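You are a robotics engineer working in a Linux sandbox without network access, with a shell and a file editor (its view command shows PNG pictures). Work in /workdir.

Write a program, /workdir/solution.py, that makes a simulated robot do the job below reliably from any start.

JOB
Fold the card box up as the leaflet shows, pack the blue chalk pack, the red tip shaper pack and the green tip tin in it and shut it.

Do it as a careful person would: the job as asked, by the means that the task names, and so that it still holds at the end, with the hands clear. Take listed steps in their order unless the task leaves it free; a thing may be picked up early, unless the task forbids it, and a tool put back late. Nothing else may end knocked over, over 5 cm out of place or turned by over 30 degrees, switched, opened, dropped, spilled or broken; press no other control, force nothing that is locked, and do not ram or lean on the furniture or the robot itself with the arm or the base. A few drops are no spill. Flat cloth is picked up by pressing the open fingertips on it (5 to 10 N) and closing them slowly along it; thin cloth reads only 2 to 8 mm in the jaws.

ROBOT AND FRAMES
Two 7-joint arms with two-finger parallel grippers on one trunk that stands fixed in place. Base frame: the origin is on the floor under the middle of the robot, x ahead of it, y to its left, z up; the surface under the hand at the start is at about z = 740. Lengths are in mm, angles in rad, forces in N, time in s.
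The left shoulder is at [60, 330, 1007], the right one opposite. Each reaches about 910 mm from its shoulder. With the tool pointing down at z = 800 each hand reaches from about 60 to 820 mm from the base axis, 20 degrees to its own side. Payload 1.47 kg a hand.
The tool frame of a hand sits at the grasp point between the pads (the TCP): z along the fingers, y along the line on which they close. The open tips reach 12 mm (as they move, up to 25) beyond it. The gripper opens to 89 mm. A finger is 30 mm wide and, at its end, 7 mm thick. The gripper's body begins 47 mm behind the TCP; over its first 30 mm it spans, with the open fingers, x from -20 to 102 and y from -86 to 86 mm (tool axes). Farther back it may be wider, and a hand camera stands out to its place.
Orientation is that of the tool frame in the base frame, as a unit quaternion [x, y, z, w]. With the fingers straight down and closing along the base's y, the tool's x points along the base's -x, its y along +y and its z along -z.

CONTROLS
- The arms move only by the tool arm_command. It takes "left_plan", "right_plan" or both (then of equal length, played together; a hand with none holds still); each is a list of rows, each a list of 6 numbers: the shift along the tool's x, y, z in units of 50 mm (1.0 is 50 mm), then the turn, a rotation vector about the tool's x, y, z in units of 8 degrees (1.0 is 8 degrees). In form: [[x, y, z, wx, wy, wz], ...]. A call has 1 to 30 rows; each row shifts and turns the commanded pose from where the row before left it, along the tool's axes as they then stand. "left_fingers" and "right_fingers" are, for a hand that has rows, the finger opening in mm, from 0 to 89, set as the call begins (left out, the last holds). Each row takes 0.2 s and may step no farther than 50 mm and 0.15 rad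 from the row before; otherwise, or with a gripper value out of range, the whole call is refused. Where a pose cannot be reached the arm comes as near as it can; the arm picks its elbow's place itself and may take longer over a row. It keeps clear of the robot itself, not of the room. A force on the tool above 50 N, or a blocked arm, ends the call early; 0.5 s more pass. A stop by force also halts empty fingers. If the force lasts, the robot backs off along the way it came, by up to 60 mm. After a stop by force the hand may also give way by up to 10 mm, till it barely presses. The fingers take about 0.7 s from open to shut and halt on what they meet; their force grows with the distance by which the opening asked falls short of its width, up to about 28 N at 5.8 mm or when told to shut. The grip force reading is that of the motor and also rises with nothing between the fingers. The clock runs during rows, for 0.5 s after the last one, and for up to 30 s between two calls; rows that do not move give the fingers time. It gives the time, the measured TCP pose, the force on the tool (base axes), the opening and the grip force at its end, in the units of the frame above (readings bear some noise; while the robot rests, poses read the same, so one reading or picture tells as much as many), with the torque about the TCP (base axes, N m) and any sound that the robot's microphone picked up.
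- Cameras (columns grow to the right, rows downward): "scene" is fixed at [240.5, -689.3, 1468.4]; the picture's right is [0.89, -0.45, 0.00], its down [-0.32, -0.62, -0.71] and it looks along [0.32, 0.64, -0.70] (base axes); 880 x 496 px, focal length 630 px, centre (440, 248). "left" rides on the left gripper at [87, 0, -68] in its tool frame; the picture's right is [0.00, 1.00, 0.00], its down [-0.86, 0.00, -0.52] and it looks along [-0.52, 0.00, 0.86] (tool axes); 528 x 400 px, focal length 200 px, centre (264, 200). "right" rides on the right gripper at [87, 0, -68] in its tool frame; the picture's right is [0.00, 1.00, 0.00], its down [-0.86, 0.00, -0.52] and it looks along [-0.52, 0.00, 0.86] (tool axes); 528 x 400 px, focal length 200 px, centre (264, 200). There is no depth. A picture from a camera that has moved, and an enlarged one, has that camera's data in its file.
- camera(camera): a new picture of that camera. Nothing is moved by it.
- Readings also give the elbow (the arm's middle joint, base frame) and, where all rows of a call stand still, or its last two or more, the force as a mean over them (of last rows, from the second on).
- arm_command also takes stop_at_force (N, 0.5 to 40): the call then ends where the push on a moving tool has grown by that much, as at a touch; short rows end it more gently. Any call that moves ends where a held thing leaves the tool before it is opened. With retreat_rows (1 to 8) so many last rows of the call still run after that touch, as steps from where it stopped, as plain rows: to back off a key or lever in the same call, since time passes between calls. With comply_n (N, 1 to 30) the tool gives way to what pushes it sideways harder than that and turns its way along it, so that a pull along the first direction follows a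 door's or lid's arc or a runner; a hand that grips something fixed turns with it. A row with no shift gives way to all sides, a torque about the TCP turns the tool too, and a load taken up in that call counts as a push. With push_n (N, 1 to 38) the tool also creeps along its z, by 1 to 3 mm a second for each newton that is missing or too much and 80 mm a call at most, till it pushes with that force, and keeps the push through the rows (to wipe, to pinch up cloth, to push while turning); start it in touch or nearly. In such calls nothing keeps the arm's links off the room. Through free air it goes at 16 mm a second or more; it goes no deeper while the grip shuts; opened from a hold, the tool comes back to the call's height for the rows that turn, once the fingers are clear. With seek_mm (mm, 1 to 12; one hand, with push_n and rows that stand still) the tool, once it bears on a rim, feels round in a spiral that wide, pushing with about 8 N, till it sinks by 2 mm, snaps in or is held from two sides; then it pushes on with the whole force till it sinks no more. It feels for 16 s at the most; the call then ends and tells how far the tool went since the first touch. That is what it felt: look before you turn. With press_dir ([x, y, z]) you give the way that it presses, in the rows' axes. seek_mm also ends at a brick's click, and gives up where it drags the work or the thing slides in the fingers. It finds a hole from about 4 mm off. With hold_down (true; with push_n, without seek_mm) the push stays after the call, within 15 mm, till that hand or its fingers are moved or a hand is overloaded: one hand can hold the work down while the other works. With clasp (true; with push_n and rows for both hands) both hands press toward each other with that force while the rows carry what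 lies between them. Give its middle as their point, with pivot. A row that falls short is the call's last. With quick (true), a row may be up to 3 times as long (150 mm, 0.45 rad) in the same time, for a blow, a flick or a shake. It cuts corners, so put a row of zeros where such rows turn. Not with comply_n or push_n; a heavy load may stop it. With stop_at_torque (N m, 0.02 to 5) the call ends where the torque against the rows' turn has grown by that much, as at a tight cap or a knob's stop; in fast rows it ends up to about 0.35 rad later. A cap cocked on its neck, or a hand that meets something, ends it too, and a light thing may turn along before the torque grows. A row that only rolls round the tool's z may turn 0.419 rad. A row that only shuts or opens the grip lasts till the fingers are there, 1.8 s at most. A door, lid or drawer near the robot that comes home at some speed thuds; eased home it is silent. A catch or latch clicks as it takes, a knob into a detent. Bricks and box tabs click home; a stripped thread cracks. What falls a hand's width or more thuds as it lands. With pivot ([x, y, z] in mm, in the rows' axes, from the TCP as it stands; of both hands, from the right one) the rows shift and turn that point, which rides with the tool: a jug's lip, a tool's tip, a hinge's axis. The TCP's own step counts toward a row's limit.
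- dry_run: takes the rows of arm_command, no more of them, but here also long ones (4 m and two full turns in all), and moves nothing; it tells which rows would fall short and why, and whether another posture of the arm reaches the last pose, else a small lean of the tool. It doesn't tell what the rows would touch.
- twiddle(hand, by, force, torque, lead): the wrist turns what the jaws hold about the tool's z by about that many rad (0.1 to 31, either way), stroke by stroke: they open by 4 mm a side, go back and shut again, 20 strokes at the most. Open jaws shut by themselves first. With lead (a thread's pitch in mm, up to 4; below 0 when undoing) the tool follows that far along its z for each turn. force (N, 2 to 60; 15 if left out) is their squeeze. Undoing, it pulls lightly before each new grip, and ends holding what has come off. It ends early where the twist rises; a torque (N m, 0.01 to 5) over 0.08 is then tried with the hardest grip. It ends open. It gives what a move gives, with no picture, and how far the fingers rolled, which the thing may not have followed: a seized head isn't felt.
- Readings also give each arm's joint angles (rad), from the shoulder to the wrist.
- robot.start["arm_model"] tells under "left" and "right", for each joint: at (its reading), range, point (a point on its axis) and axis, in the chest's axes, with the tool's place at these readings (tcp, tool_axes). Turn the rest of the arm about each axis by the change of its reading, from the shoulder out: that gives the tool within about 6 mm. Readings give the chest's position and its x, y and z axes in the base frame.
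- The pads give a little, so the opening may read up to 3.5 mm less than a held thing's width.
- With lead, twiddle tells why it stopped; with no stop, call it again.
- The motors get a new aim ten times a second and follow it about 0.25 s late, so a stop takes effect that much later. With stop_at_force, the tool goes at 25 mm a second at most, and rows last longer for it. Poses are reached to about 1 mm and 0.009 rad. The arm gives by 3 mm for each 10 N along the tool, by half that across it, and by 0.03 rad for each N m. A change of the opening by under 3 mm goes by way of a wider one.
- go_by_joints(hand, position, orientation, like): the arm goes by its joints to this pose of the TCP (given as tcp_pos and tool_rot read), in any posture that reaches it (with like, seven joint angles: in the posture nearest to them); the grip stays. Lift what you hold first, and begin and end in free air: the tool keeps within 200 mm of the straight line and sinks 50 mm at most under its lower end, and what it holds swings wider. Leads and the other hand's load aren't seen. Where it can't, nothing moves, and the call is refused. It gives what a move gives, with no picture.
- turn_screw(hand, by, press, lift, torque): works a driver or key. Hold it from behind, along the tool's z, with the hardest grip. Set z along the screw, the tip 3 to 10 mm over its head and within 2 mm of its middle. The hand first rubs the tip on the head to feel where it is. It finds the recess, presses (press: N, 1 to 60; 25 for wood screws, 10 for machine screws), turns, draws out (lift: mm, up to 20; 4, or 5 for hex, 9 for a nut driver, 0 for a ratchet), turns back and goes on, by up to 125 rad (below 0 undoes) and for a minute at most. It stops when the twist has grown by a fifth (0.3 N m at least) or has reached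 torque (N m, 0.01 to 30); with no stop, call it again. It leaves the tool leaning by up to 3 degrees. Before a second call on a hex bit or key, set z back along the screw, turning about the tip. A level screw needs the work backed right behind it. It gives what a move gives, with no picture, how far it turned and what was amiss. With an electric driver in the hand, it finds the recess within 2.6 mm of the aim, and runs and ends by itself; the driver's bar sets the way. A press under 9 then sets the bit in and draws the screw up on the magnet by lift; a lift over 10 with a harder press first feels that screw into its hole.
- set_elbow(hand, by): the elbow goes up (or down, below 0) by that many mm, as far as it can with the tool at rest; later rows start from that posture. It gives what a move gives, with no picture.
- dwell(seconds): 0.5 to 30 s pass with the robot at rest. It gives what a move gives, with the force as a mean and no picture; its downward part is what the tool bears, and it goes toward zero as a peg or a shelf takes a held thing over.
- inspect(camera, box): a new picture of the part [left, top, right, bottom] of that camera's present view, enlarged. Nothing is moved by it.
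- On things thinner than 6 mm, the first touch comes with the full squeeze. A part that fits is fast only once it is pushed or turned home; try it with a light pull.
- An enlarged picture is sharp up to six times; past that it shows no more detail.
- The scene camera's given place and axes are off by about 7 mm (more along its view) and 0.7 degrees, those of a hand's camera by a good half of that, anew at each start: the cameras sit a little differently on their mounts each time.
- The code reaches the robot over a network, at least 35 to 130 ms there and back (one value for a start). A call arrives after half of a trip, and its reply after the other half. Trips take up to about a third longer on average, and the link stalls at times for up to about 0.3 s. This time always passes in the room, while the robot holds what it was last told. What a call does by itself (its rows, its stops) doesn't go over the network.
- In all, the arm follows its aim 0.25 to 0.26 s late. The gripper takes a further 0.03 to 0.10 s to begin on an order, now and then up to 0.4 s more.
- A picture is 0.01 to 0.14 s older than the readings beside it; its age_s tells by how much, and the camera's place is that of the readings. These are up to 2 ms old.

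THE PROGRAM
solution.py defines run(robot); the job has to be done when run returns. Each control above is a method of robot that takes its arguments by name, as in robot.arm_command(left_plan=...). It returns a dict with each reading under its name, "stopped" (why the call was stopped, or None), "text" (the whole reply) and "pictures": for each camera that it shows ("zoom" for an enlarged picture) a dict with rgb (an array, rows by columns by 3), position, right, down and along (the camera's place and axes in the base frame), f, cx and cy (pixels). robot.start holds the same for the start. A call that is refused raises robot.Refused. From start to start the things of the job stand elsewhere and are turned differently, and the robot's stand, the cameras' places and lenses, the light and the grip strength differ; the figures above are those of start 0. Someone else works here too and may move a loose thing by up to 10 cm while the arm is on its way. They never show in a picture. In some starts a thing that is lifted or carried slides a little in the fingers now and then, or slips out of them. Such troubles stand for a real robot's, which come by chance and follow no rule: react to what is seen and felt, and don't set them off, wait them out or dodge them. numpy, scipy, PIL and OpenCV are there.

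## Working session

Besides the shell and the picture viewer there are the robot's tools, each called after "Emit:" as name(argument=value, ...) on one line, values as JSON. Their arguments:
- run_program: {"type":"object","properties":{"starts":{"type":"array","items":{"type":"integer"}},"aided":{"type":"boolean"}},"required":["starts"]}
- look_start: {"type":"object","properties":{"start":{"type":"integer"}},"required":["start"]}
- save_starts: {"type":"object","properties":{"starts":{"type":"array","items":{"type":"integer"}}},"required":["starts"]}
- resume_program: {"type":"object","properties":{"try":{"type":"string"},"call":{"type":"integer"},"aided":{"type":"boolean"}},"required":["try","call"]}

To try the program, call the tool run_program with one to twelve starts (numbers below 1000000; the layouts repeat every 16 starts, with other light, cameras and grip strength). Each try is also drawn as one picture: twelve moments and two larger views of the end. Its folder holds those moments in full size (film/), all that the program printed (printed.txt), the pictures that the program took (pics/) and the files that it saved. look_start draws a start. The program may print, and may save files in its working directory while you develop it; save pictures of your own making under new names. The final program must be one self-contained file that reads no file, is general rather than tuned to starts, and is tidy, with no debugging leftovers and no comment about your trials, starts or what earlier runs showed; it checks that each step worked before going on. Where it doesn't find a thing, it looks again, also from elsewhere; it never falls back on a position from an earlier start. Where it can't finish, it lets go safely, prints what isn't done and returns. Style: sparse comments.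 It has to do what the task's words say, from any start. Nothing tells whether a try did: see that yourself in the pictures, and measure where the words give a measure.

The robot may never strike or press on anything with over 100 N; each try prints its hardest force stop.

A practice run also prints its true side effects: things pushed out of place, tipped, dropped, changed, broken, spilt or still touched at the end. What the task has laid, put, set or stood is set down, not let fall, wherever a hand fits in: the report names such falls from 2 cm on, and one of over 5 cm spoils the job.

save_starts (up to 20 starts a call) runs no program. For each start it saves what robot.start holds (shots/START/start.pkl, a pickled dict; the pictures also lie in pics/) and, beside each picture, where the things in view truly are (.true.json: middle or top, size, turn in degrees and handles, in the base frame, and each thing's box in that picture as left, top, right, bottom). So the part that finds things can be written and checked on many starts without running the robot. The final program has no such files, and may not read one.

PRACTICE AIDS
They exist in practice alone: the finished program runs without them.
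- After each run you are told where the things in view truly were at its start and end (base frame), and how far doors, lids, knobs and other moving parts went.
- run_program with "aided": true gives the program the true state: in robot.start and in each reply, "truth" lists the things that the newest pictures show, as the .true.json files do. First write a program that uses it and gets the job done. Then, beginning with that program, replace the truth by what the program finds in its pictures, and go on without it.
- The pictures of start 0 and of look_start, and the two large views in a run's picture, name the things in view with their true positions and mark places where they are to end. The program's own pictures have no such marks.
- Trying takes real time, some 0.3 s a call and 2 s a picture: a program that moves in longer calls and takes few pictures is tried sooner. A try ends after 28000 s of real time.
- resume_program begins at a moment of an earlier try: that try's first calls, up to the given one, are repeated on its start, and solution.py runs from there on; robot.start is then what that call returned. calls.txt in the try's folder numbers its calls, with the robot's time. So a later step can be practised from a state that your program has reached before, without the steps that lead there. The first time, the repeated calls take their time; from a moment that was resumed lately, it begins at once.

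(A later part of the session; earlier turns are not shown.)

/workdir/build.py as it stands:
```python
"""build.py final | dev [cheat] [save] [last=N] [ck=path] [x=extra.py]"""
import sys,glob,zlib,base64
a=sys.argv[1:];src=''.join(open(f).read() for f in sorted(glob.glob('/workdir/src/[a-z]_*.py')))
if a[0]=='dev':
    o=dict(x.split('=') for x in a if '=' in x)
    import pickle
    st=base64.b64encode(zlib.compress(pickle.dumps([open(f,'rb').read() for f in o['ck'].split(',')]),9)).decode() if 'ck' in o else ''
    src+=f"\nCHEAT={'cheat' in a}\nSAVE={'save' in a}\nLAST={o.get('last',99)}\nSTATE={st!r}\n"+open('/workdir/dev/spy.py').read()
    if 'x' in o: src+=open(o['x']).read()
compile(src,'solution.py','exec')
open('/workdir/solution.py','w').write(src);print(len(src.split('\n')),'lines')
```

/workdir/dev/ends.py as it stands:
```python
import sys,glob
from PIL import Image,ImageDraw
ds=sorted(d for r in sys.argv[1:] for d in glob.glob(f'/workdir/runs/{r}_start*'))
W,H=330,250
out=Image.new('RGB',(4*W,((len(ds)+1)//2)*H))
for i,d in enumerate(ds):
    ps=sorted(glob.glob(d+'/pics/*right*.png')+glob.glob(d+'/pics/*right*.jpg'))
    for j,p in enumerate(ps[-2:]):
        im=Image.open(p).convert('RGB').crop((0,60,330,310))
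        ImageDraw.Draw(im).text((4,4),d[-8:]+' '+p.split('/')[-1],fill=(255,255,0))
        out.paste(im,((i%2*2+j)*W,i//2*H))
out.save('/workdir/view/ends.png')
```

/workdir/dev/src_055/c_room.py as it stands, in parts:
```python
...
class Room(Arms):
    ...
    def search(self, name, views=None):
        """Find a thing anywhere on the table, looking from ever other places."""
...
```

View /workdir/view/ends.png

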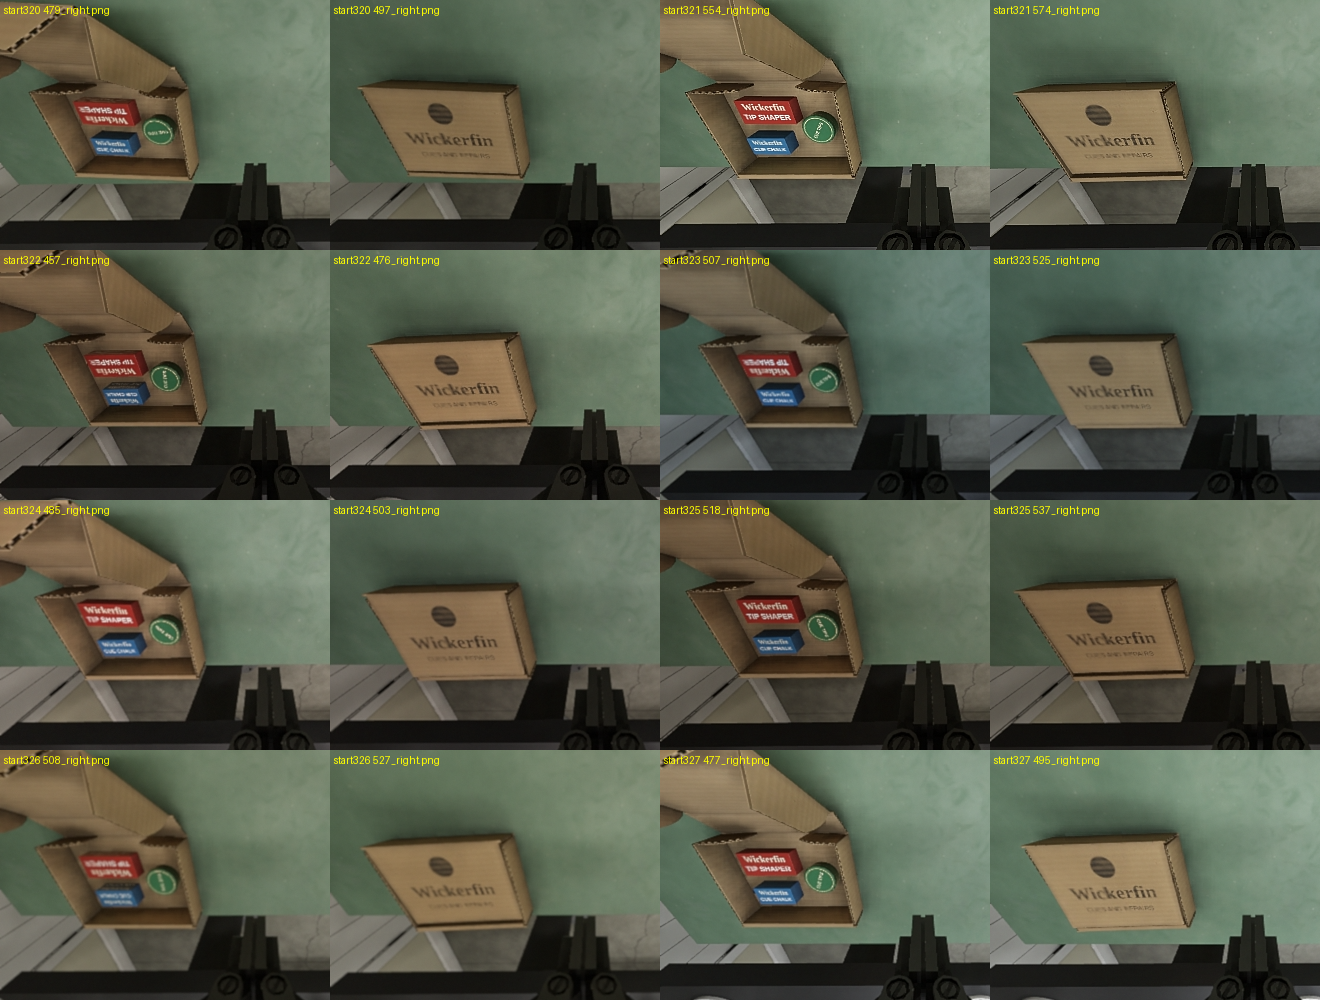

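Emit:
run_program(starts=[328,329,330,331,332,333,334,335])

```text
start 328: the program ran to its end; ended at 951 s after 494 calls; force stops 0; side effects: none; picture: runs/057_start328/film.png
truly, at the start (base frame, mm): card box middle [474.0, 46.0, 741.0], turned -106.0 degrees; blue chalk pack middle [541.0, 319.0, 752.0], turned 165.0 degrees; card box inside top [476.0, 46.0, 743.0], turned -106.0 degrees; red tip shaper pack middle [666.0, 177.0, 750.0], turned -167.0 degrees; green tip tin middle [542.0, -169.0, 749.0], turned 100.0 degrees; card box right side middle [443.0, -57.0, 741.0], turned to 0.0 degrees (shut 90.0, open 0.0); card box right back ear middle [528.0, -82.0, 741.0], turned to 0.0 degrees (shut 90.0, open 0.0); card box right front ear middle [357.0, -32.0, 741.0], turned to -0.0 degrees (shut 90.0, open 0.0); card box left side middle [505.0, 150.0, 741.0], turned to 0.0 degrees (shut 90.0, open 0.0); card box right lid wing middle [613.0, -97.0, 741.0], turned to 0.0 degrees (shut 90.0, open 0.0); card box left front ear middle [418.0, 176.0, 741.0], turned to -0.0 degrees (shut 90.0, open 0.0); card box left back ear middle [589.0, 125.0, 741.0], turned to 0.0 degrees (shut 90.0, open 0.0); card box back wall middle [559.0, 21.0, 741.0], turned to -0.0 degrees (shut 90.0, open 0.0); card box front wall middle [389.0, 71.0, 741.0], turned to -0.0 degrees (shut 90.0, open 0.0); card box wall top middle [366.0, 78.0, 741.0], turned to -0.0 degrees (shut 90.0, open 0.0); card box lid middle [638.0, -2.0, 741.0], turned to -0.0 degrees (shut 90.0, open 0.0)
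truly, at the end (base frame, mm): card box left lid wing middle [462.0, 64.0, 772.0], turned to 95.3 degrees (shut 90.0, open 0.0); card box right lid wing middle [463.0, -97.0, 772.0], turned to 96.1 degrees (shut 90.0, open 0.0); card box left side middle [458.0, 69.0, 763.0], turned to 90.6 degrees (shut 90.0, open 0.0); card box right side middle [460.0, -103.0, 763.0], turned to 90.8 degrees (shut 90.0, open 0.0); card box lid middle [466.0, -17.0, 788.0], turned to 90.0 degrees (shut 90.0, open 0.0); cracked ferrule middle [533.0, -375.0, 759.0], turned -90.0 degrees; screw-on tip middle [486.0, -375.0, 755.0], turned -90.0 degrees; card box back wall middle [527.0, -16.0, 763.0], turned to 86.8 degrees (shut 90.0, open 0.0); card box wall top middle [395.0, -18.0, 785.0], turned to 81.8 degrees (shut 90.0, open 0.0); card box lid flap middle [404.0, -18.0, 774.0], turned to 88.7 degrees (shut 90.0, open 0.0); tip parts board middle [508.0, -400.0, 747.0], turned -90.0 degrees; card box inner wall middle [399.0, -18.0, 764.0], turned to 97.1 degrees (shut 90.0, open 0.0); new ferrule middle [533.0, -425.0, 759.0], turned -90.0 degrees; card box front wall middle [392.0, -18.0, 763.0], turned to 89.4 degrees (shut 90.0, open 0.0); brass collar middle [486.0, -425.0, 753.0], turned -90.0 degrees; box leaflet middle [887.0, 57.0, 873.0], turned -86.0 degrees
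truly, parts that move: card box right side turns from 90 (shut) to 0 (open) degrees: 0 at the start, -0.1 to 160.8 on the way, 90.8 at the end; card box right back ear turns from 90 (shut) to 0 (open) degrees: 0 at the start, -78.9 to 150.2 on the way, 89.4 at the end; card box right front ear turns from 90 (shut) to 0 (open) degrees: -0 at the start, -78.9 to 149.1 on the way, 89.6 at the end; card box left side turns from 90 (shut) to 0 (open) degrees: 0 at the start, -0.1 to 160.7 on the way, 90.6 at the end; card box right lid wing turns from 90 (shut) to 0 (open) degrees: 0 at the start, -0.1 to 172 on the way, 96.1 at the end; card box left front ear turns from 90 (shut) to 0 (open) degrees: -0 at the start, -78.8 to 147.7 on the way, 89.6 at the end; card box left back ear turns from 90 (shut) to 0 (open) degrees: 0 at the start, -78.7 to 153.2 on the way, 89.4 at the end; card box back wall turns from 90 (shut) to 0 (open) degrees: -0 at the start, -1.2 to 90.6 on the way, 86.8 at the end
The box is folded, packed and shut.

start 329: the program ran to its end; ended at 907 s after 485 calls; force stops 0; side effects: none; picture: runs/057_start329/film.png
truly, at the start (base frame, mm): card box middle [473.0, -139.0, 741.0], turned 29.0 degrees; blue chalk pack middle [628.0, 120.0, 752.0], turned 89.0 degrees; card box inside top [472.0, -138.0, 743.0], turned 29.0 degrees; red tip shaper pack middle [636.0, 235.0, 750.0], turned -56.0 degrees; green tip tin middle [563.0, -385.0, 749.0], turned -93.0 degrees; card box left front ear middle [423.0, -270.0, 741.0], turned to -0.0 degrees (shut 90.0, open 0.0); card box left side middle [379.0, -192.0, 741.0], turned to 0.0 degrees (shut 90.0, open 0.0); card box right lid wing middle [474.0, 61.0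, 741.0], turned to 0.0 degrees (shut 90.0, open 0.0); card box front wall middle [516.0, -216.0, 741.0], turned to -0.0 degrees (shut 90.0, open 0.0); card box lid flap middle [352.0, 79.0, 741.0], turned to 0.0 degrees (shut 90.0, open 0.0); card box wall top middle [528.0, -238.0, 741.0], turned to -0.0 degrees (shut 90.0, open 0.0); card box lid middle [390.0, 11.0, 741.0], turned to -0.0 degrees (shut 90.0, open 0.0); card box left back ear middle [336.0, -115.0, 741.0], turned to 0.0 degrees (shut 90.0, open 0.0); card box inner wall middle [540.0, -259.0, 741.0], turned to 0.0 degrees (shut 90.0, open 0.0); card box right back ear middle [525.0, -10.0, 741.0], turned to 0.0 degrees (shut 90.0, open 0.0); card box back wall middle [430.0, -62.0, 741.0], turned to -0.0 degrees (shut 90.0, open 0.0)
truly, at the end (base frame, mm): card box left lid wing middle [463.0, 83.0, 772.0], turned to 95.8 degrees (shut 90.0, open 0.0); card box right lid wing middle [458.0, -78.0, 772.0], turned to 96.6 degrees (shut 90.0, open 0.0); card box left side middle [459.0, 88.0, 763.0], turned to 91.6 degrees (shut 90.0, open 0.0); card box right side middle [454.0, -84.0, 763.0], turned to 90.1 degrees (shut 90.0, open 0.0); card box lid middle [464.0, 2.0, 787.0], turned to 90.5 degrees (shut 90.0, open 0.0); card box back wall middle [524.0, 0.0, 763.0], turned to 86.8 degrees (shut 90.0, open 0.0); card box wall top middle [393.0, 4.0, 785.0], turned to 82.7 degrees (shut 90.0, open 0.0); card box lid flap middle [401.0, 4.0, 773.0], turned to 88.4 degrees (shut 90.0, open 0.0); card box inner wall middle [397.0, 4.0, 764.0], turned to 96.3 degrees (shut 90.0, open 0.0); card box front wall middle [389.0, 5.0, 763.0], turned to 89.4 degrees (shut 90.0, open 0.0); cracked ferrule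 middle [533.0, -475.0, 759.0], turned -90.0 degrees; screw-on tip middle [486.0, -475.0, 755.0], turned -90.0 degrees; tip parts board middle [508.0, -500.0, 747.0], turned -90.0 degrees; new ferrule middle [533.0, -525.0, 759.0], turned -90.0 degrees; brass collar middle [486.0, -525.0, 753.0], turned -90.0 degrees; box leaflet middle [891.0, -137.0, 873.0], turned -87.0 degrees
truly, parts that move: card box left front ear turns from 90 (shut) to 0 (open) degrees: -0 at the start, -78.9 to 151.7 on the way, 89.6 at the end; card box left side turns from 90 (shut) to 0 (open) degrees: 0 at the start, 0 to 160.8 on the way, 91.6 at the end; card box right lid wing turns from 90 (shut) to 0 (open) degrees: 0 at the start, -0.2 to 172 on the way, 96.6 at the end; card box front wall turns from 90 (shut) to 0 (open) degrees: -0 at the start, -0.3 to 90.7 on the way, 89.4 at the end; card box lid flap turns from 90 (shut) to 0 (open) degrees: 0 at the start, 0 to 109.1 on the way, 88.4 at the end; card box wall top turns from 90 (shut) to 0 (open) degrees: -0 at the start, -0 to 98.4 on the way, 82.7 at the end; card box lid turns from 90 (shut) to 0 (open) degrees: -0 at the start, -0.3 to 90.6 on the way, 90.5 at the end; card box left back ear turns from 90 (shut) to 0 (open) degrees: 0 at the start, -78.9 to 154.4 on the way, 89.4 at the end
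The box is folded, packed and shut.

start 330: the program ran to its end; ended at 864 s after 424 calls; force stops 0; side effects: none; picture: runs/057_start330/film.png
truly, at the start (base frame, mm): card box middle [592.0, -70.0, 741.0], turned -63.0 degrees; blue chalk pack middle [565.0, 193.0, 752.0], turned -69.0 degrees; card box inside top [593.0, -69.0, 743.0], turned -63.0 degrees; red tip shaper pack middle [471.0, 209.0, 750.0], turned -54.0 degrees; green tip tin middle [646.0, -301.0, 749.0], turned 81.0 degrees; card box left side middle [543.0, 27.0, 741.0], turned to 0.0 degrees (shut 90.0, open 0.0); card box left front ear middle [463.0, -14.0, 741.0], turned to -0.0 degrees (shut 90.0, open 0.0); card box inner wall middle [469.0, -132.0, 741.0], turned to 0.0 degrees (shut 90.0, open 0.0); card box wall top middle [491.0, -121.0, 741.0], turned to -0.0 degrees (shut 90.0, open 0.0); card box left back ear middle [622.0, 66.0, 741.0], turned to 0.0 degrees (shut 90.0, open 0.0); card box front wall middle [513.0, -109.0, 741.0], turned to -0.0 degrees (shut 90.0, open 0.0); card box right front ear middle [560.0, -207.0, 741.0], turned to -0.0 degrees (shut 90.0, open 0.0); card box left lid wing middle [703.0, 96.0, 741.0], turned to 0.0 degrees (shut 90.0, open 0.0); card box right side middle [641.0, -166.0, 741.0], turned to 0.0 degrees (shut 90.0, open 0.0); card box back wall middle [671.0, -30.0, 741.0], turned to -0.0 degrees (shut 90.0, open 0.0)
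truly, at the end (base frame, mm): card box inside top [479.0, -22.0, 743.0], turned -89.0 degrees; card box right lid wing middle [483.0, -102.0, 771.0], turned to 96.3 degrees (shut 90.0, open 0.0); card box left lid wing middle [480.0, 59.0, 771.0], turned to 95.8 degrees (shut 90.0, open 0.0); card box right side middle [479.0, -108.0, 763.0], turned to 90.0 degrees (shut 90.0, open 0.0); card box left side middle [475.0, 65.0, 763.0], turned to 90.0 degrees (shut 90.0, open 0.0); card box left back ear middle [539.0, 42.0, 763.0], turned to 89.3 degrees (shut 90.0, open 0.0); card box right back ear middle [542.0, -82.0, 763.0], turned to 89.3 degrees (shut 90.0, open 0.0); card box lid middle [484.0, -21.0, 786.0], turned to 91.3 degrees (shut 90.0, open 0.0); card box back wall middle [545.0, -20.0, 763.0], turned to 86.9 degrees (shut 90.0, open 0.0); card box wall top middle [414.0, -23.0, 785.0], turned to 81.7 degrees (shut 90.0, open 0.0); card box lid flap middle [422.0, -23.0, 771.0], turned to 87.8 degrees (shut 90.0, open 0.0); card box inner wall middle [417.0, -23.0, 764.0], turned to 97.2 degrees (shut 90.0, open 0.0); card box front wall middle [410.0, -23.0, 763.0], turned to 89.4 degrees (shut 90.0, open 0.0); screw-on tip middle [586.0, -475.0, 755.0], turned -90.0 degrees; cracked ferrule middle [633.0, -475.0, 759.0], turned -90.0 degrees; tip parts board middle [608.0, -500.0, 747.0], turned -90.0 degrees
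truly, parts that move: card box left side turns from 90 (shut) to 0 (open) degrees: 0 at the start, -0.1 to 160.6 on the way, 90 at the end; card box left front ear turns from 90 (shut) to 0 (open) degrees: -0 at the start, -78.9 to 145.8 on the way, 89.5 at the end; card box inner wall turns from 90 (shut) to 0 (open) degrees: 0 at the start, 0 to 111.4 on the way, 97.2 at the end; card box wall top turns from 90 (shut) to 0 (open) degrees: -0 at the start, -0 to 98.5 on the way, 81.7 at the end; card box left back ear turns from 90 (shut) to 0 (open) degrees: 0 at the start, -78.9 to 150.6 on the way, 89.3 at the end; card box front wall turns from 90 (shut) to 0 (open) degrees: -0 at the start, -0.2 to 90.7 on the way, 89.4 at the end; card box right front ear turns from 90 (shut) to 0 (open) degrees: -0 at the start, -78.9 to 145.3 on the way, 89.5 at the end; card box left lid wing turns from 90 (shut) to 0 (open) degrees: 0 at the start, 0 to 172 on the way, 95.8 at the end
The box is folded, packed and shut.

start 331: the program ran to its end; ended at 830 s after 401 calls; force stops 0; side effects: none; picture: runs/057_start331/film.png
truly, at the start (base frame, mm): card box middle [529.0, 9.0, 741.0], turned -78.0 degrees; blue chalk pack middle [512.0, 270.0, 752.0], turned -150.0 degrees; card box inside top [530.0, 9.0, 743.0], turned -78.0 degrees; red tip shaper pack middle [631.0, 245.0, 750.0], turned -20.0 degrees; green tip tin middle [673.0, -188.0, 749.0], turned 111.0 degrees; card box left front ear middle [418.0, 96.0, 741.0], turned to -0.0 degrees (shut 90.0, open 0.0); card box left side middle [507.0, 114.0, 741.0], turned to 0.0 degrees (shut 90.0, open 0.0); card box left back ear middle [592.0, 132.0, 741.0], turned to 0.0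 degrees (shut 90.0, open 0.0); card box right front ear middle [462.0, -116.0, 741.0], turned to -0.0 degrees (shut 90.0, open 0.0); card box front wall middle [442.0, -10.0, 741.0], turned to -0.0 degrees (shut 90.0, open 0.0); card box inner wall middle [394.0, -20.0, 741.0], turned to 0.0 degrees (shut 90.0, open 0.0); card box wall top middle [418.0, -15.0, 741.0], turned to -0.0 degrees (shut 90.0, open 0.0); card box right side middle [551.0, -97.0, 741.0], turned to 0.0 degrees (shut 90.0, open 0.0); card box back wall middle [615.0, 27.0, 741.0], turned to -0.0 degrees (shut 90.0, open 0.0); card box left lid wing middle [679.0, 140.0, 741.0], turned to 0.0 degrees (shut 90.0, open 0.0); card box lid middle [696.0, 44.0, 741.0], turned to -0.0 degrees (shut 90.0, open 0.0)
truly, at the end (base frame, mm): card box middle [455.0, 20.0, 741.0], turned -89.0 degrees; card box left lid wing middle [458.0, 100.0, 771.0], turned to 96.5 degrees (shut 90.0, open 0.0); card box right lid wing middle [460.0, -60.0, 771.0], turned to 95.7 degrees (shut 90.0, open 0.0); card box left side middle [454.0, 106.0, 763.0], turned to 91.6 degrees (shut 90.0, open 0.0); card box right side middle [456.0, -66.0, 763.0], turned to 90.1 degrees (shut 90.0, open 0.0); card box lid middle [462.0, 20.0, 787.0], turned to 91.1 degrees (shut 90.0, open 0.0); card box back wall middle [523.0, 21.0, 763.0], turned to 86.9 degrees (shut 90.0, open 0.0); card box wall top middle [391.0, 19.0, 785.0], turned to 81.5 degrees (shut 90.0, open 0.0); card box lid flap middle [400.0, 19.0, 772.0], turned to 88.0 degrees (shut 90.0, open 0.0); card box inner wall middle [395.0, 19.0, 764.0], turned to 97.4 degrees (shut 90.0, open 0.0); card box front wall middle [388.0, 19.0, 763.0], turned to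 89.4 degrees (shut 90.0, open 0.0); screw-on tip middle [536.0, -425.0, 755.0], turned -90.0 degrees; cracked ferrule middle [583.0, -425.0, 759.0], turned -90.0 degrees; tip parts board middle [558.0, -450.0, 747.0], turned -90.0 degrees; brass collar middle [536.0, -475.0, 753.0], turned -90.0 degrees; new ferrule middle [583.0, -475.0, 759.0], turned -90.0 degrees
truly, parts that move: card box left front ear turns from 90 (shut) to 0 (open) degrees: -0 at the start, -78.9 to 150.3 on the way, 89.6 at the end; card box left side turns from 90 (shut) to 0 (open) degrees: 0 at the start, -0.1 to 160.8 on the way, 91.6 at the end; card box left back ear turns from 90 (shut) to 0 (open) degrees: 0 at the start, -78.9 to 151.4 on the way, 89.4 at the end; card box right front ear turns from 90 (shut) to 0 (open) degrees: -0 at the start, -78.9 to 146.7 on the way, 89.6 at the end; card box front wall turns from 90 (shut) to 0 (open) degrees: -0 at the start, -0.2 to 90.7 on the way, 89.4 at the end; card box inner wall turns from 90 (shut) to 0 (open) degrees: 0 at the start, 0 to 115.3 on the way, 97.4 at the end; card box wall top turns from 90 (shut) to 0 (open) degrees: -0 at the start, -0 to 98.5 on the way, 81.5 at the end; card box right side turns from 90 (shut) to 0 (open) degrees: 0 at the start, 0 to 160.8 on the way, 90.1 at the end
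The box is folded, packed and shut.

start 332: the program ran to its end; ended at 908 s after 475 calls; force stops 0; side effects: none; picture: runs/057_start332/film.png
truly, at the start (base frame, mm): card box middle [390.0, 30.0, 741.0], turned -95.0 degrees; blue chalk pack middle [337.0, 241.0, 752.0], turned 83.0 degrees; card box inside top [392.0, 30.0, 743.0], turned -95.0 degrees; red tip shaper pack middle [619.0, 190.0, 750.0], turned 16.0 degrees; green tip tin middle [412.0, -214.0, 749.0], turned 47.0 degrees; card box right back ear middle [467.0, -86.0, 741.0], turned to 0.0 degrees (shut 90.0, open 0.0); card box right side middle [380.0, -78.0, 741.0], turned to 0.0 degrees (shut 90.0, open 0.0); card box right lid wing middle [554.0, -84.0, 741.0], turned to 0.0 degrees (shut 90.0, open 0.0); card box left side middle [400.0, 138.0, 741.0], turned to 0.0 degrees (shut 90.0, open 0.0); card box left back ear middle [488.0, 129.0, 741.0], turned to 0.0 degrees (shut 90.0, open 0.0); card box right front ear middle [290.0, -69.0, 741.0], turned to -0.0 degrees (shut 90.0, open 0.0); card box back wall middle [478.0, 22.0, 741.0], turned to -0.0 degrees (shut 90.0, open 0.0); card box left front ear middle [311.0, 146.0, 741.0], turned to -0.0 degrees (shut 90.0, open 0.0); card box lid middle [561.0, 14.0, 741.0], turned to -0.0 degrees (shut 90.0, open 0.0); card box left lid wing middle [573.0, 111.0, 741.0], turned to 0.0 degrees (shut 90.0, open 0.0); card box front wall middle [302.0, 38.0, 741.0], turned to -0.0 degrees (shut 90.0, open 0.0)
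truly, at the end (base frame, mm): card box middle [454.0, -11.0, 741.0], turned -89.0 degrees; card box left lid wing middle [457.0, 70.0, 772.0], turned to 96.4 degrees (shut 90.0, open 0.0); card box right lid wing middle [459.0, -91.0, 772.0], turned to 96.2 degrees (shut 90.0, open 0.0); card box right side middle [455.0, -97.0, 763.0], turned to 90.0 degrees (shut 90.0, open 0.0); card box left side middle [453.0, 75.0, 763.0], turned to 91.4 degrees (shut 90.0, open 0.0); card box right back ear middle [518.0, -72.0, 763.0], turned to 89.3 degrees (shut 90.0, open 0.0); card box lid middle [461.0, -10.0, 787.0], turned to 90.4 degrees (shut 90.0, open 0.0); card box back wall middle [522.0, -10.0, 763.0], turned to 86.8 degrees (shut 90.0, open 0.0); card box wall top middle [390.0, -11.0, 785.0], turned to 82.8 degrees (shut 90.0, open 0.0); card box lid flap middle [399.0, -11.0, 773.0], turned to 88.4 degrees (shut 90.0, open 0.0); card box inner wall middle [394.0, -11.0, 764.0], turned to 96.2 degrees (shut 90.0, open 0.0); card box front wall middle [387.0, -11.0, 763.0], turned to 89.4 degrees (shut 90.0, open 0.0); cracked ferrule middle [483.0, -475.0, 759.0], turned -90.0 degrees; screw-on tip middle [436.0, -475.0, 755.0], turned -90.0 degrees; tip parts board middle [458.0, -500.0, 747.0], turned -90.0 degrees; new ferrule middle [483.0, -525.0, 759.0], turned -90.0 degrees
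truly, parts that move: card box right back ear turns from 90 (shut) to 0 (open) degrees: 0 at the start, -78.4 to 152 on the way, 89.3 at the end; card box right side turns from 90 (shut) to 0 (open) degrees: 0 at the start, -0.1 to 160.6 on the way, 90 at the end; card box right lid wing turns from 90 (shut) to 0 (open) degrees: 0 at the start, 0 to 172 on the way, 96.2 at the end; card box left side turns from 90 (shut) to 0 (open) degrees: 0 at the start, 0 to 160.7 on the way, 91.4 at the end; card box left back ear turns from 90 (shut) to 0 (open) degrees: 0 at the start, -78.9 to 145.9 on the way, 89.4 at the end; card box right front ear turns from 90 (shut) to 0 (open) degrees: -0 at the start, -78.5 to 147.6 on the way, 89.5 at the end; card box back wall turns from 90 (shut) to 0 (open) degrees: -0 at the start, -1.2 to 90.6 on the way, 86.8 at the end; card box left front ear turns from 90 (shut) to 0 (open) degrees: -0 at the start, -78.9 to 151 on the way, 89.6 at the end
The box is folded, packed and shut.

start 333: the program ran to its end; ended at 901 s after 444 calls; force stops 1, the hardest at 50 N; side effects: none; picture: runs/057_start333/film.png
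truly, at the start (base frame, mm): card box middle [537.0, 64.0, 741.0], turned -79.0 degrees; blue chalk pack middle [553.0, 269.0, 752.0], turned -137.0 degrees; card box inside top [539.0, 64.0, 743.0], turned -79.0 degrees; red tip shaper pack middle [636.0, 319.0, 750.0], turned 173.0 degrees; green tip tin middle [536.0, -125.0, 749.0], turned -7.0 degrees; card box right front ear middle [469.0, -59.0, 741.0], turned to -0.0 degrees (shut 90.0, open 0.0); card box right side middle [557.0, -42.0, 741.0], turned to 0.0 degrees (shut 90.0, open 0.0); card box inner wall middle [402.0, 38.0, 741.0], turned to 0.0 degrees (shut 90.0, open 0.0); card box wall top middle [426.0, 43.0, 741.0], turned to -0.0 degrees (shut 90.0, open 0.0); card box front wall middle [451.0, 47.0, 741.0], turned to -0.0 degrees (shut 90.0, open 0.0); card box left front ear middle [429.0, 153.0, 741.0], turned to -0.0 degrees (shut 90.0, open 0.0); card box right back ear middle [644.0, -26.0, 741.0], turned to 0.0 degrees (shut 90.0, open 0.0); card box left side middle [517.0, 170.0, 741.0], turned to 0.0 degrees (shut 90.0, open 0.0); screw-on tip middle [536.0, -375.0, 755.0], turned -90.0 degrees; cracked ferrule middle [583.0, -375.0, 759.0], turned -90.0 degrees; card box back wall middle [624.0, 80.0, 741.0], turned to -0.0 degrees (shut 90.0, open 0.0)
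truly, at the end (base frame, mm): card box middle [465.0, 3.0, 741.0], turned -91.0 degrees; card box inside top [467.0, 3.0, 743.0], turned -91.0 degrees; card box left lid wing middle [471.0, 83.0, 771.0], turned to 96.5 degrees (shut 90.0, open 0.0); card box right lid wing middle [468.0, -78.0, 771.0], turned to 96.4 degrees (shut 90.0, open 0.0); card box left side middle [467.0, 89.0, 763.0], turned to 90.1 degrees (shut 90.0, open 0.0); card box right side middle [464.0, -83.0, 763.0], turned to 91.7 degrees (shut 90.0, open 0.0); card box lid middle [473.0, 3.0, 787.0], turned to 91.0 degrees (shut 90.0, open 0.0); card box back wall middle [533.0, 1.0, 763.0], turned to 86.9 degrees (shut 90.0, open 0.0); screw-on tip middle [536.0, -375.0, 755.0], turned -90.0 degrees; cracked ferrule middle [583.0, -375.0, 759.0], turned -90.0 degrees; card box wall top middle [402.0, 4.0, 785.0], turned to 82.9 degrees (shut 90.0, open 0.0); card box lid flap middle [410.0, 4.0, 772.0], turned to 88.0 degrees (shut 90.0, open 0.0); card box inner wall middle [405.0, 4.0, 764.0], turned to 96.0 degrees (shut 90.0, open 0.0); card box front wall middle [398.0, 4.0, 763.0], turned to 89.4 degrees (shut 90.0, open 0.0); tip parts board middle [558.0, -400.0, 747.0], turned -90.0 degrees; brass collar middle [536.0, -425.0, 753.0], turned -90.0 degrees
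truly, parts that move: card box right front ear turns from 90 (shut) to 0 (open) degrees: -0 at the start, -78.9 to 151.5 on the way, 89.6 at the end; card box right side turns from 90 (shut) to 0 (open) degrees: 0 at the start, 0 to 160.8 on the way, 91.7 at the end; card box inner wall turns from 90 (shut) to 0 (open) degrees: 0 at the start, 0 to 111.6 on the way, 96 at the end; card box wall top turns from 90 (shut) to 0 (open) degrees: -0 at the start, -0 to 98.4 on the way, 82.9 at the end; card box front wall turns from 90 (shut) to 0 (open) degrees: -0 at the start, -0.3 to 90.7 on the way, 89.4 at the end; card box left front ear turns from 90 (shut) to 0 (open) degrees: -0 at the start, -78.9 to 146.5 on the way, 89.5 at the end; card box right back ear turns from 90 (shut) to 0 (open) degrees: 0 at the start, -78.9 to 151.3 on the way, 89.4 at the end; card box left side turns from 90 (shut) to 0 (open) degrees: 0 at the start, 0 to 160.8 on the way, 90.1 at the end
The box is folded, packed and shut.

start 334: the program ran to its end; ended at 891 s after 429 calls; force stops 0; side effects: none; picture: runs/057_start334/film.png
truly, at the start (base frame, mm): card box middle [613.0, -32.0, 741.0], turned -86.0 degrees; blue chalk pack middle [677.0, 196.0, 752.0], turned -4.0 degrees; card box inside top [614.0, -32.0, 743.0], turned -86.0 degrees; red tip shaper pack middle [511.0, 206.0, 750.0], turned 64.0 degrees; green tip tin middle [521.0, -265.0, 749.0], turned 164.0 degrees; card box inner wall middle [475.0, -41.0, 741.0], turned to 0.0 degrees (shut 90.0, open 0.0); card box left front ear middle [515.0, 70.0, 741.0], turned to -0.0 degrees (shut 90.0, open 0.0); card box wall top middle [500.0, -39.0, 741.0], turned to -0.0 degrees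 (shut 90.0, open 0.0); card box right front ear middle [530.0, -146.0, 741.0], turned to -0.0 degrees (shut 90.0, open 0.0); card box front wall middle [525.0, -38.0, 741.0], turned to -0.0 degrees (shut 90.0, open 0.0); card box left side middle [605.0, 76.0, 741.0], turned to 0.0 degrees (shut 90.0, open 0.0); card box right side middle [620.0, -140.0, 741.0], turned to 0.0 degrees (shut 90.0, open 0.0); card box left back ear middle [693.0, 82.0, 741.0], turned to 0.0 degrees (shut 90.0, open 0.0)
truly, at the end (base frame, mm): card box inside top [480.0, -11.0, 743.0], turned -89.0 degrees; card box left lid wing middle [481.0, 70.0, 767.0], turned to 96.3 degrees (shut 90.0, open 0.0); card box left side middle [476.0, 76.0, 763.0], turned to 90.7 degrees (shut 90.0, open 0.0); card box right lid wing middle [485.0, -91.0, 767.0], turned to 96.4 degrees (shut 90.0, open 0.0); card box right side middle [480.0, -97.0, 763.0], turned to 90.5 degrees (shut 90.0, open 0.0); card box right back ear middle [543.0, -71.0, 763.0], turned to 89.4 degrees (shut 90.0, open 0.0); card box lid middle [485.0, -10.0, 783.0], turned to 94.2 degrees (shut 90.0, open 0.0); card box back wall middle [546.0, -9.0, 763.0], turned to 87.2 degrees (shut 90.0, open 0.0); card box wall top middle [414.0, -12.0, 785.0], turned to 82.3 degrees (shut 90.0, open 0.0); card box inner wall middle [418.0, -12.0, 764.0], turned to 96.7 degrees (shut 90.0, open 0.0); card box front wall middle [411.0, -12.0, 763.0], turned to 89.4 degrees (shut 90.0, open 0.0); screw-on tip middle [586.0, -425.0, 755.0], turned -90.0 degrees; cracked ferrule middle [633.0, -425.0, 759.0], turned -90.0 degrees; tip parts board middle [608.0, -450.0, 747.0], turned -90.0 degrees; brass collar middle [586.0, -475.0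, 753.0], turned -90.0 degrees; new ferrule middle [633.0, -475.0, 759.0], turned -90.0 degrees
truly, parts that move: card box inner wall turns from 90 (shut) to 0 (open) degrees: 0 at the start, 0 to 111.9 on the way, 96.7 at the end; card box left front ear turns from 90 (shut) to 0 (open) degrees: -0 at the start, -78.9 to 148.6 on the way, 89.6 at the end; card box wall top turns from 90 (shut) to 0 (open) degrees: -0 at the start, -0 to 98.6 on the way, 82.3 at the end; card box right front ear turns from 90 (shut) to 0 (open) degrees: -0 at the start, -78.9 to 148.4 on the way, 89.6 at the end; card box front wall turns from 90 (shut) to 0 (open) degrees: -0 at the start, -0.3 to 90.7 on the way, 89.4 at the end; card box left side turns from 90 (shut) to 0 (open) degrees: 0 at the start, 0 to 160.9 on the way, 90.7 at the end; card box right side turns from 90 (shut) to 0 (open) degrees: 0 at the start, 0 to 160.8 on the way, 90.5 at the end; card box left back ear turns from 90 (shut) to 0 (open) degrees: 0 at the start, -78.9 to 150.4 on the way, 89.4 at the end
The box is folded, packed and shut.

start 335: the program ran to its end; ended at 947 s after 474 calls; force stops 0; side effects: none; picture: runs/057_start335/film.png
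truly, at the start (base frame, mm): card box middle [605.0, -47.0, 741.0], turned -123.0 degrees; blue chalk pack middle [678.0, 207.0, 752.0], turned -57.0 degrees; card box inside top [607.0, -48.0, 743.0], turned -123.0 degrees; red tip shaper pack middle [486.0, 151.0, 750.0], turned -148.0 degrees; green tip tin middle [650.0, -307.0, 749.0], turned 116.0 degrees; card box right back ear middle [620.0, -185.0, 741.0], turned to 0.0 degrees (shut 90.0, open 0.0); card box right lid wing middle [698.0, -224.0, 741.0], turned to 0.0 degrees (shut 90.0, open 0.0); screw-on tip middle [586.0, -475.0, 755.0], turned -90.0 degrees; cracked ferrule middle [633.0, -475.0, 759.0], turned -90.0 degrees; card box right side middle [546.0, -137.0, 741.0], turned to 0.0 degrees (shut 90.0, open 0.0); tip parts board middle [608.0, -500.0, 747.0], turned -90.0 degrees; new ferrule middle [633.0, -525.0, 759.0], turned -90.0 degrees; brass collar middle [586.0, -525.0, 753.0], turned -90.0 degrees; card box back wall middle [679.0, -95.0, 741.0], turned to -0.0 degrees (shut 90.0, open 0.0); card box lid middle [749.0, -140.0, 741.0], turned to -0.0 degrees (shut 90.0, open 0.0); card box right front ear middle [471.0, -88.0, 741.0], turned to -0.0 degrees (shut 90.0, open 0.0)
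truly, at the end (base frame, mm): card box inside top [478.0, 0.0, 743.0], turned -89.0 degrees; card box right lid wing middle [482.0, -80.0, 769.0], turned to 96.2 degrees (shut 90.0, open 0.0); card box left lid wing middle [479.0, 81.0, 769.0], turned to 95.5 degrees (shut 90.0, open 0.0); card box right side middle [478.0, -86.0, 763.0], turned to 91.6 degrees (shut 90.0, open 0.0); card box left side middle [475.0, 87.0, 763.0], turned to 90.0 degrees (shut 90.0, open 0.0); card box left back ear middle [539.0, 63.0, 763.0], turned to 89.3 degrees (shut 90.0, open 0.0); card box lid middle [484.0, 0.0, 785.0], turned to 92.4 degrees (shut 90.0, open 0.0); card box back wall middle [544.0, 1.0, 763.0], turned to 87.0 degrees (shut 90.0, open 0.0); card box wall top middle [413.0, -1.0, 785.0], turned to 81.7 degrees (shut 90.0, open 0.0); card box inner wall middle [417.0, -1.0, 764.0], turned to 97.3 degrees (shut 90.0, open 0.0); card box front wall middle [410.0, -1.0, 763.0], turned to 89.4 degrees (shut 90.0, open 0.0); screw-on tip middle [586.0, -475.0, 755.0], turned -90.0 degrees; cracked ferrule middle [633.0, -475.0, 759.0], turned -90.0 degrees; tip parts board middle [608.0, -500.0, 747.0], turned -90.0 degrees; brass collar middle [586.0, -525.0, 753.0], turned -90.0 degrees; new ferrule middle [633.0, -525.0, 759.0], turned -90.0 degrees
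truly, parts that move: card box right back ear turns from 90 (shut) to 0 (open) degrees: 0 at the start, -78.9 to 154.1 on the way, 89.4 at the end; card box right lid wing turns from 90 (shut) to 0 (open) degrees: 0 at the start, 0 to 172 on the way, 96.2 at the end; card box right side turns from 90 (shut) to 0 (open) degrees: 0 at the start, -0.1 to 161 on the way, 91.6 at the end; card box back wall turns from 90 (shut) to 0 (open) degrees: -0 at the start, -1.2 to 90.6 on the way, 87 at the end; card box lid turns from 90 (shut) to 0 (open) degrees: -0 at the start, -0.3 to 92.4 on the way, 92.4 at the end; card box right front ear turns from 90 (shut) to 0 (open) degrees: -0 at the start, -78.9 to 151 on the way, 89.6 at the end; card box left side turns from 90 (shut) to 0 (open) degrees: 0 at the start, 0 to 160.9 on the way, 90 at the end; card box left front ear turns from 90 (shut) to 0 (open) degrees: -0 at the start, -78.9 to 146.4 on the way, 89.5 at the end
The box is folded, packed and shut.
```

```bash
cd /workdir; cp solution.py dev/solution_057.py; python3 dev/ends.py 057; cat runs/057_start333/printed.txt; grep -v "s arm_command$\|s camera$\|s dwell$\|s go_by_joints$" runs/057_start333/calls.txt | head
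```

```text
The box is folded, packed and shut.
```

View /workdir/view/ends.png

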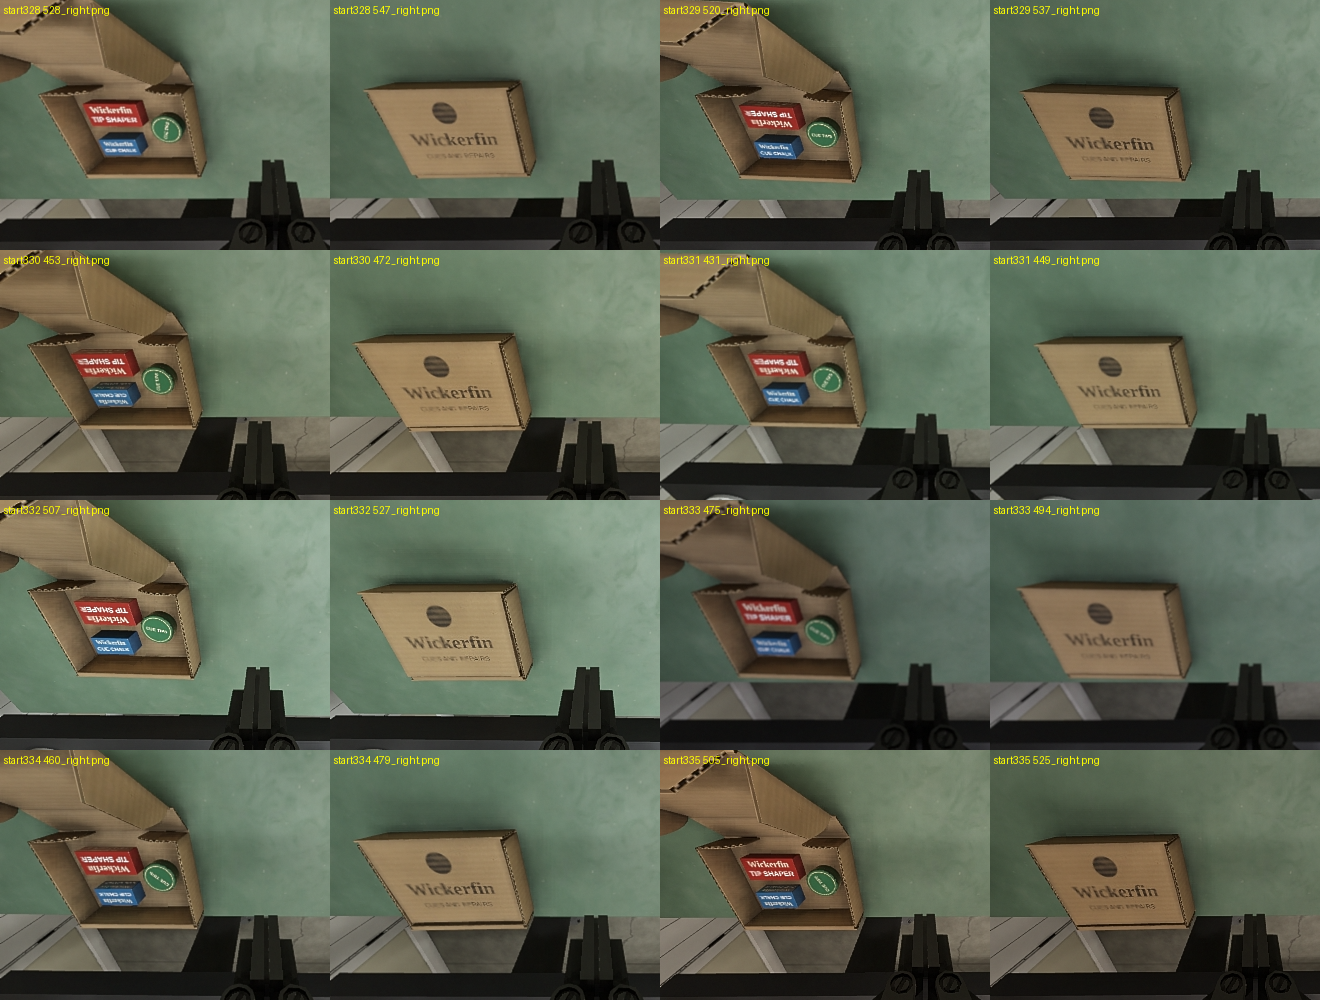

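```bash
cd /workdir; cat > dev/picks.py <<'EOF'
"""picks.py RUN... : picture pattern per try: B = both hands' cameras, l/r = one hand's look before or after a pick"""
import sys,glob,re
for d in sorted(d for r in sys.argv[1:] for d in glob.glob(f'/workdir/runs/{r}_start*')):
    ps=sorted((int(m[1]),m[2]) for p in glob.glob(d+'/pics/*.png') if (m:=re.search(r'(\d+)_(left|right)\.png',p)))
    s='';i=0
    while i<len(ps):
        if i+1<len(ps) and ps[i+1][0]-ps[i][0]<=1 and ps[i+1][1]!=ps[i][1]: s+='B';i+=2
        else: s+=ps[i][1][0];i+=1
    print(d[-8:],re.sub(r'B{4,}',lambda m:f'[B{len(m[0])}]',s))
EOF
python3 dev/picks.py 056 057
```

```text
start320 [B4]llll[B18]lBlBrBB
start321 [B4]llll[B22]lBlBlBB
start322 [B4]ll[B17]lBlBrBB
start323 [B4]rr[B19]llBlBlBrBB
start324 [B4]ll[B19]lBlBrBB
start325 [B4]ll[B19]lBlBrBB
start326 [B4]ll[B20]lBlBrBB
start327 [B4]llll[B17]lBlBrBB
start328 BBBrlrr[B8]rl[B10]lBllBlBrBB
start329 [B4]ll[B7]rl[B11]lBlBrBB
start330 [B22]lBlBrBB
start331 [B20]lBlBrBB
start332 [B6]rr[B17]lBlBrBB
start333 BBBrlrr[B17]lBlBrBB
start334 [B22]lBlBlBrBB
start335 [B4]llll[B20]lBlBrBB
```

```bash
cd /workdir; python3 build.py dev
```

```text
1590 lines
```

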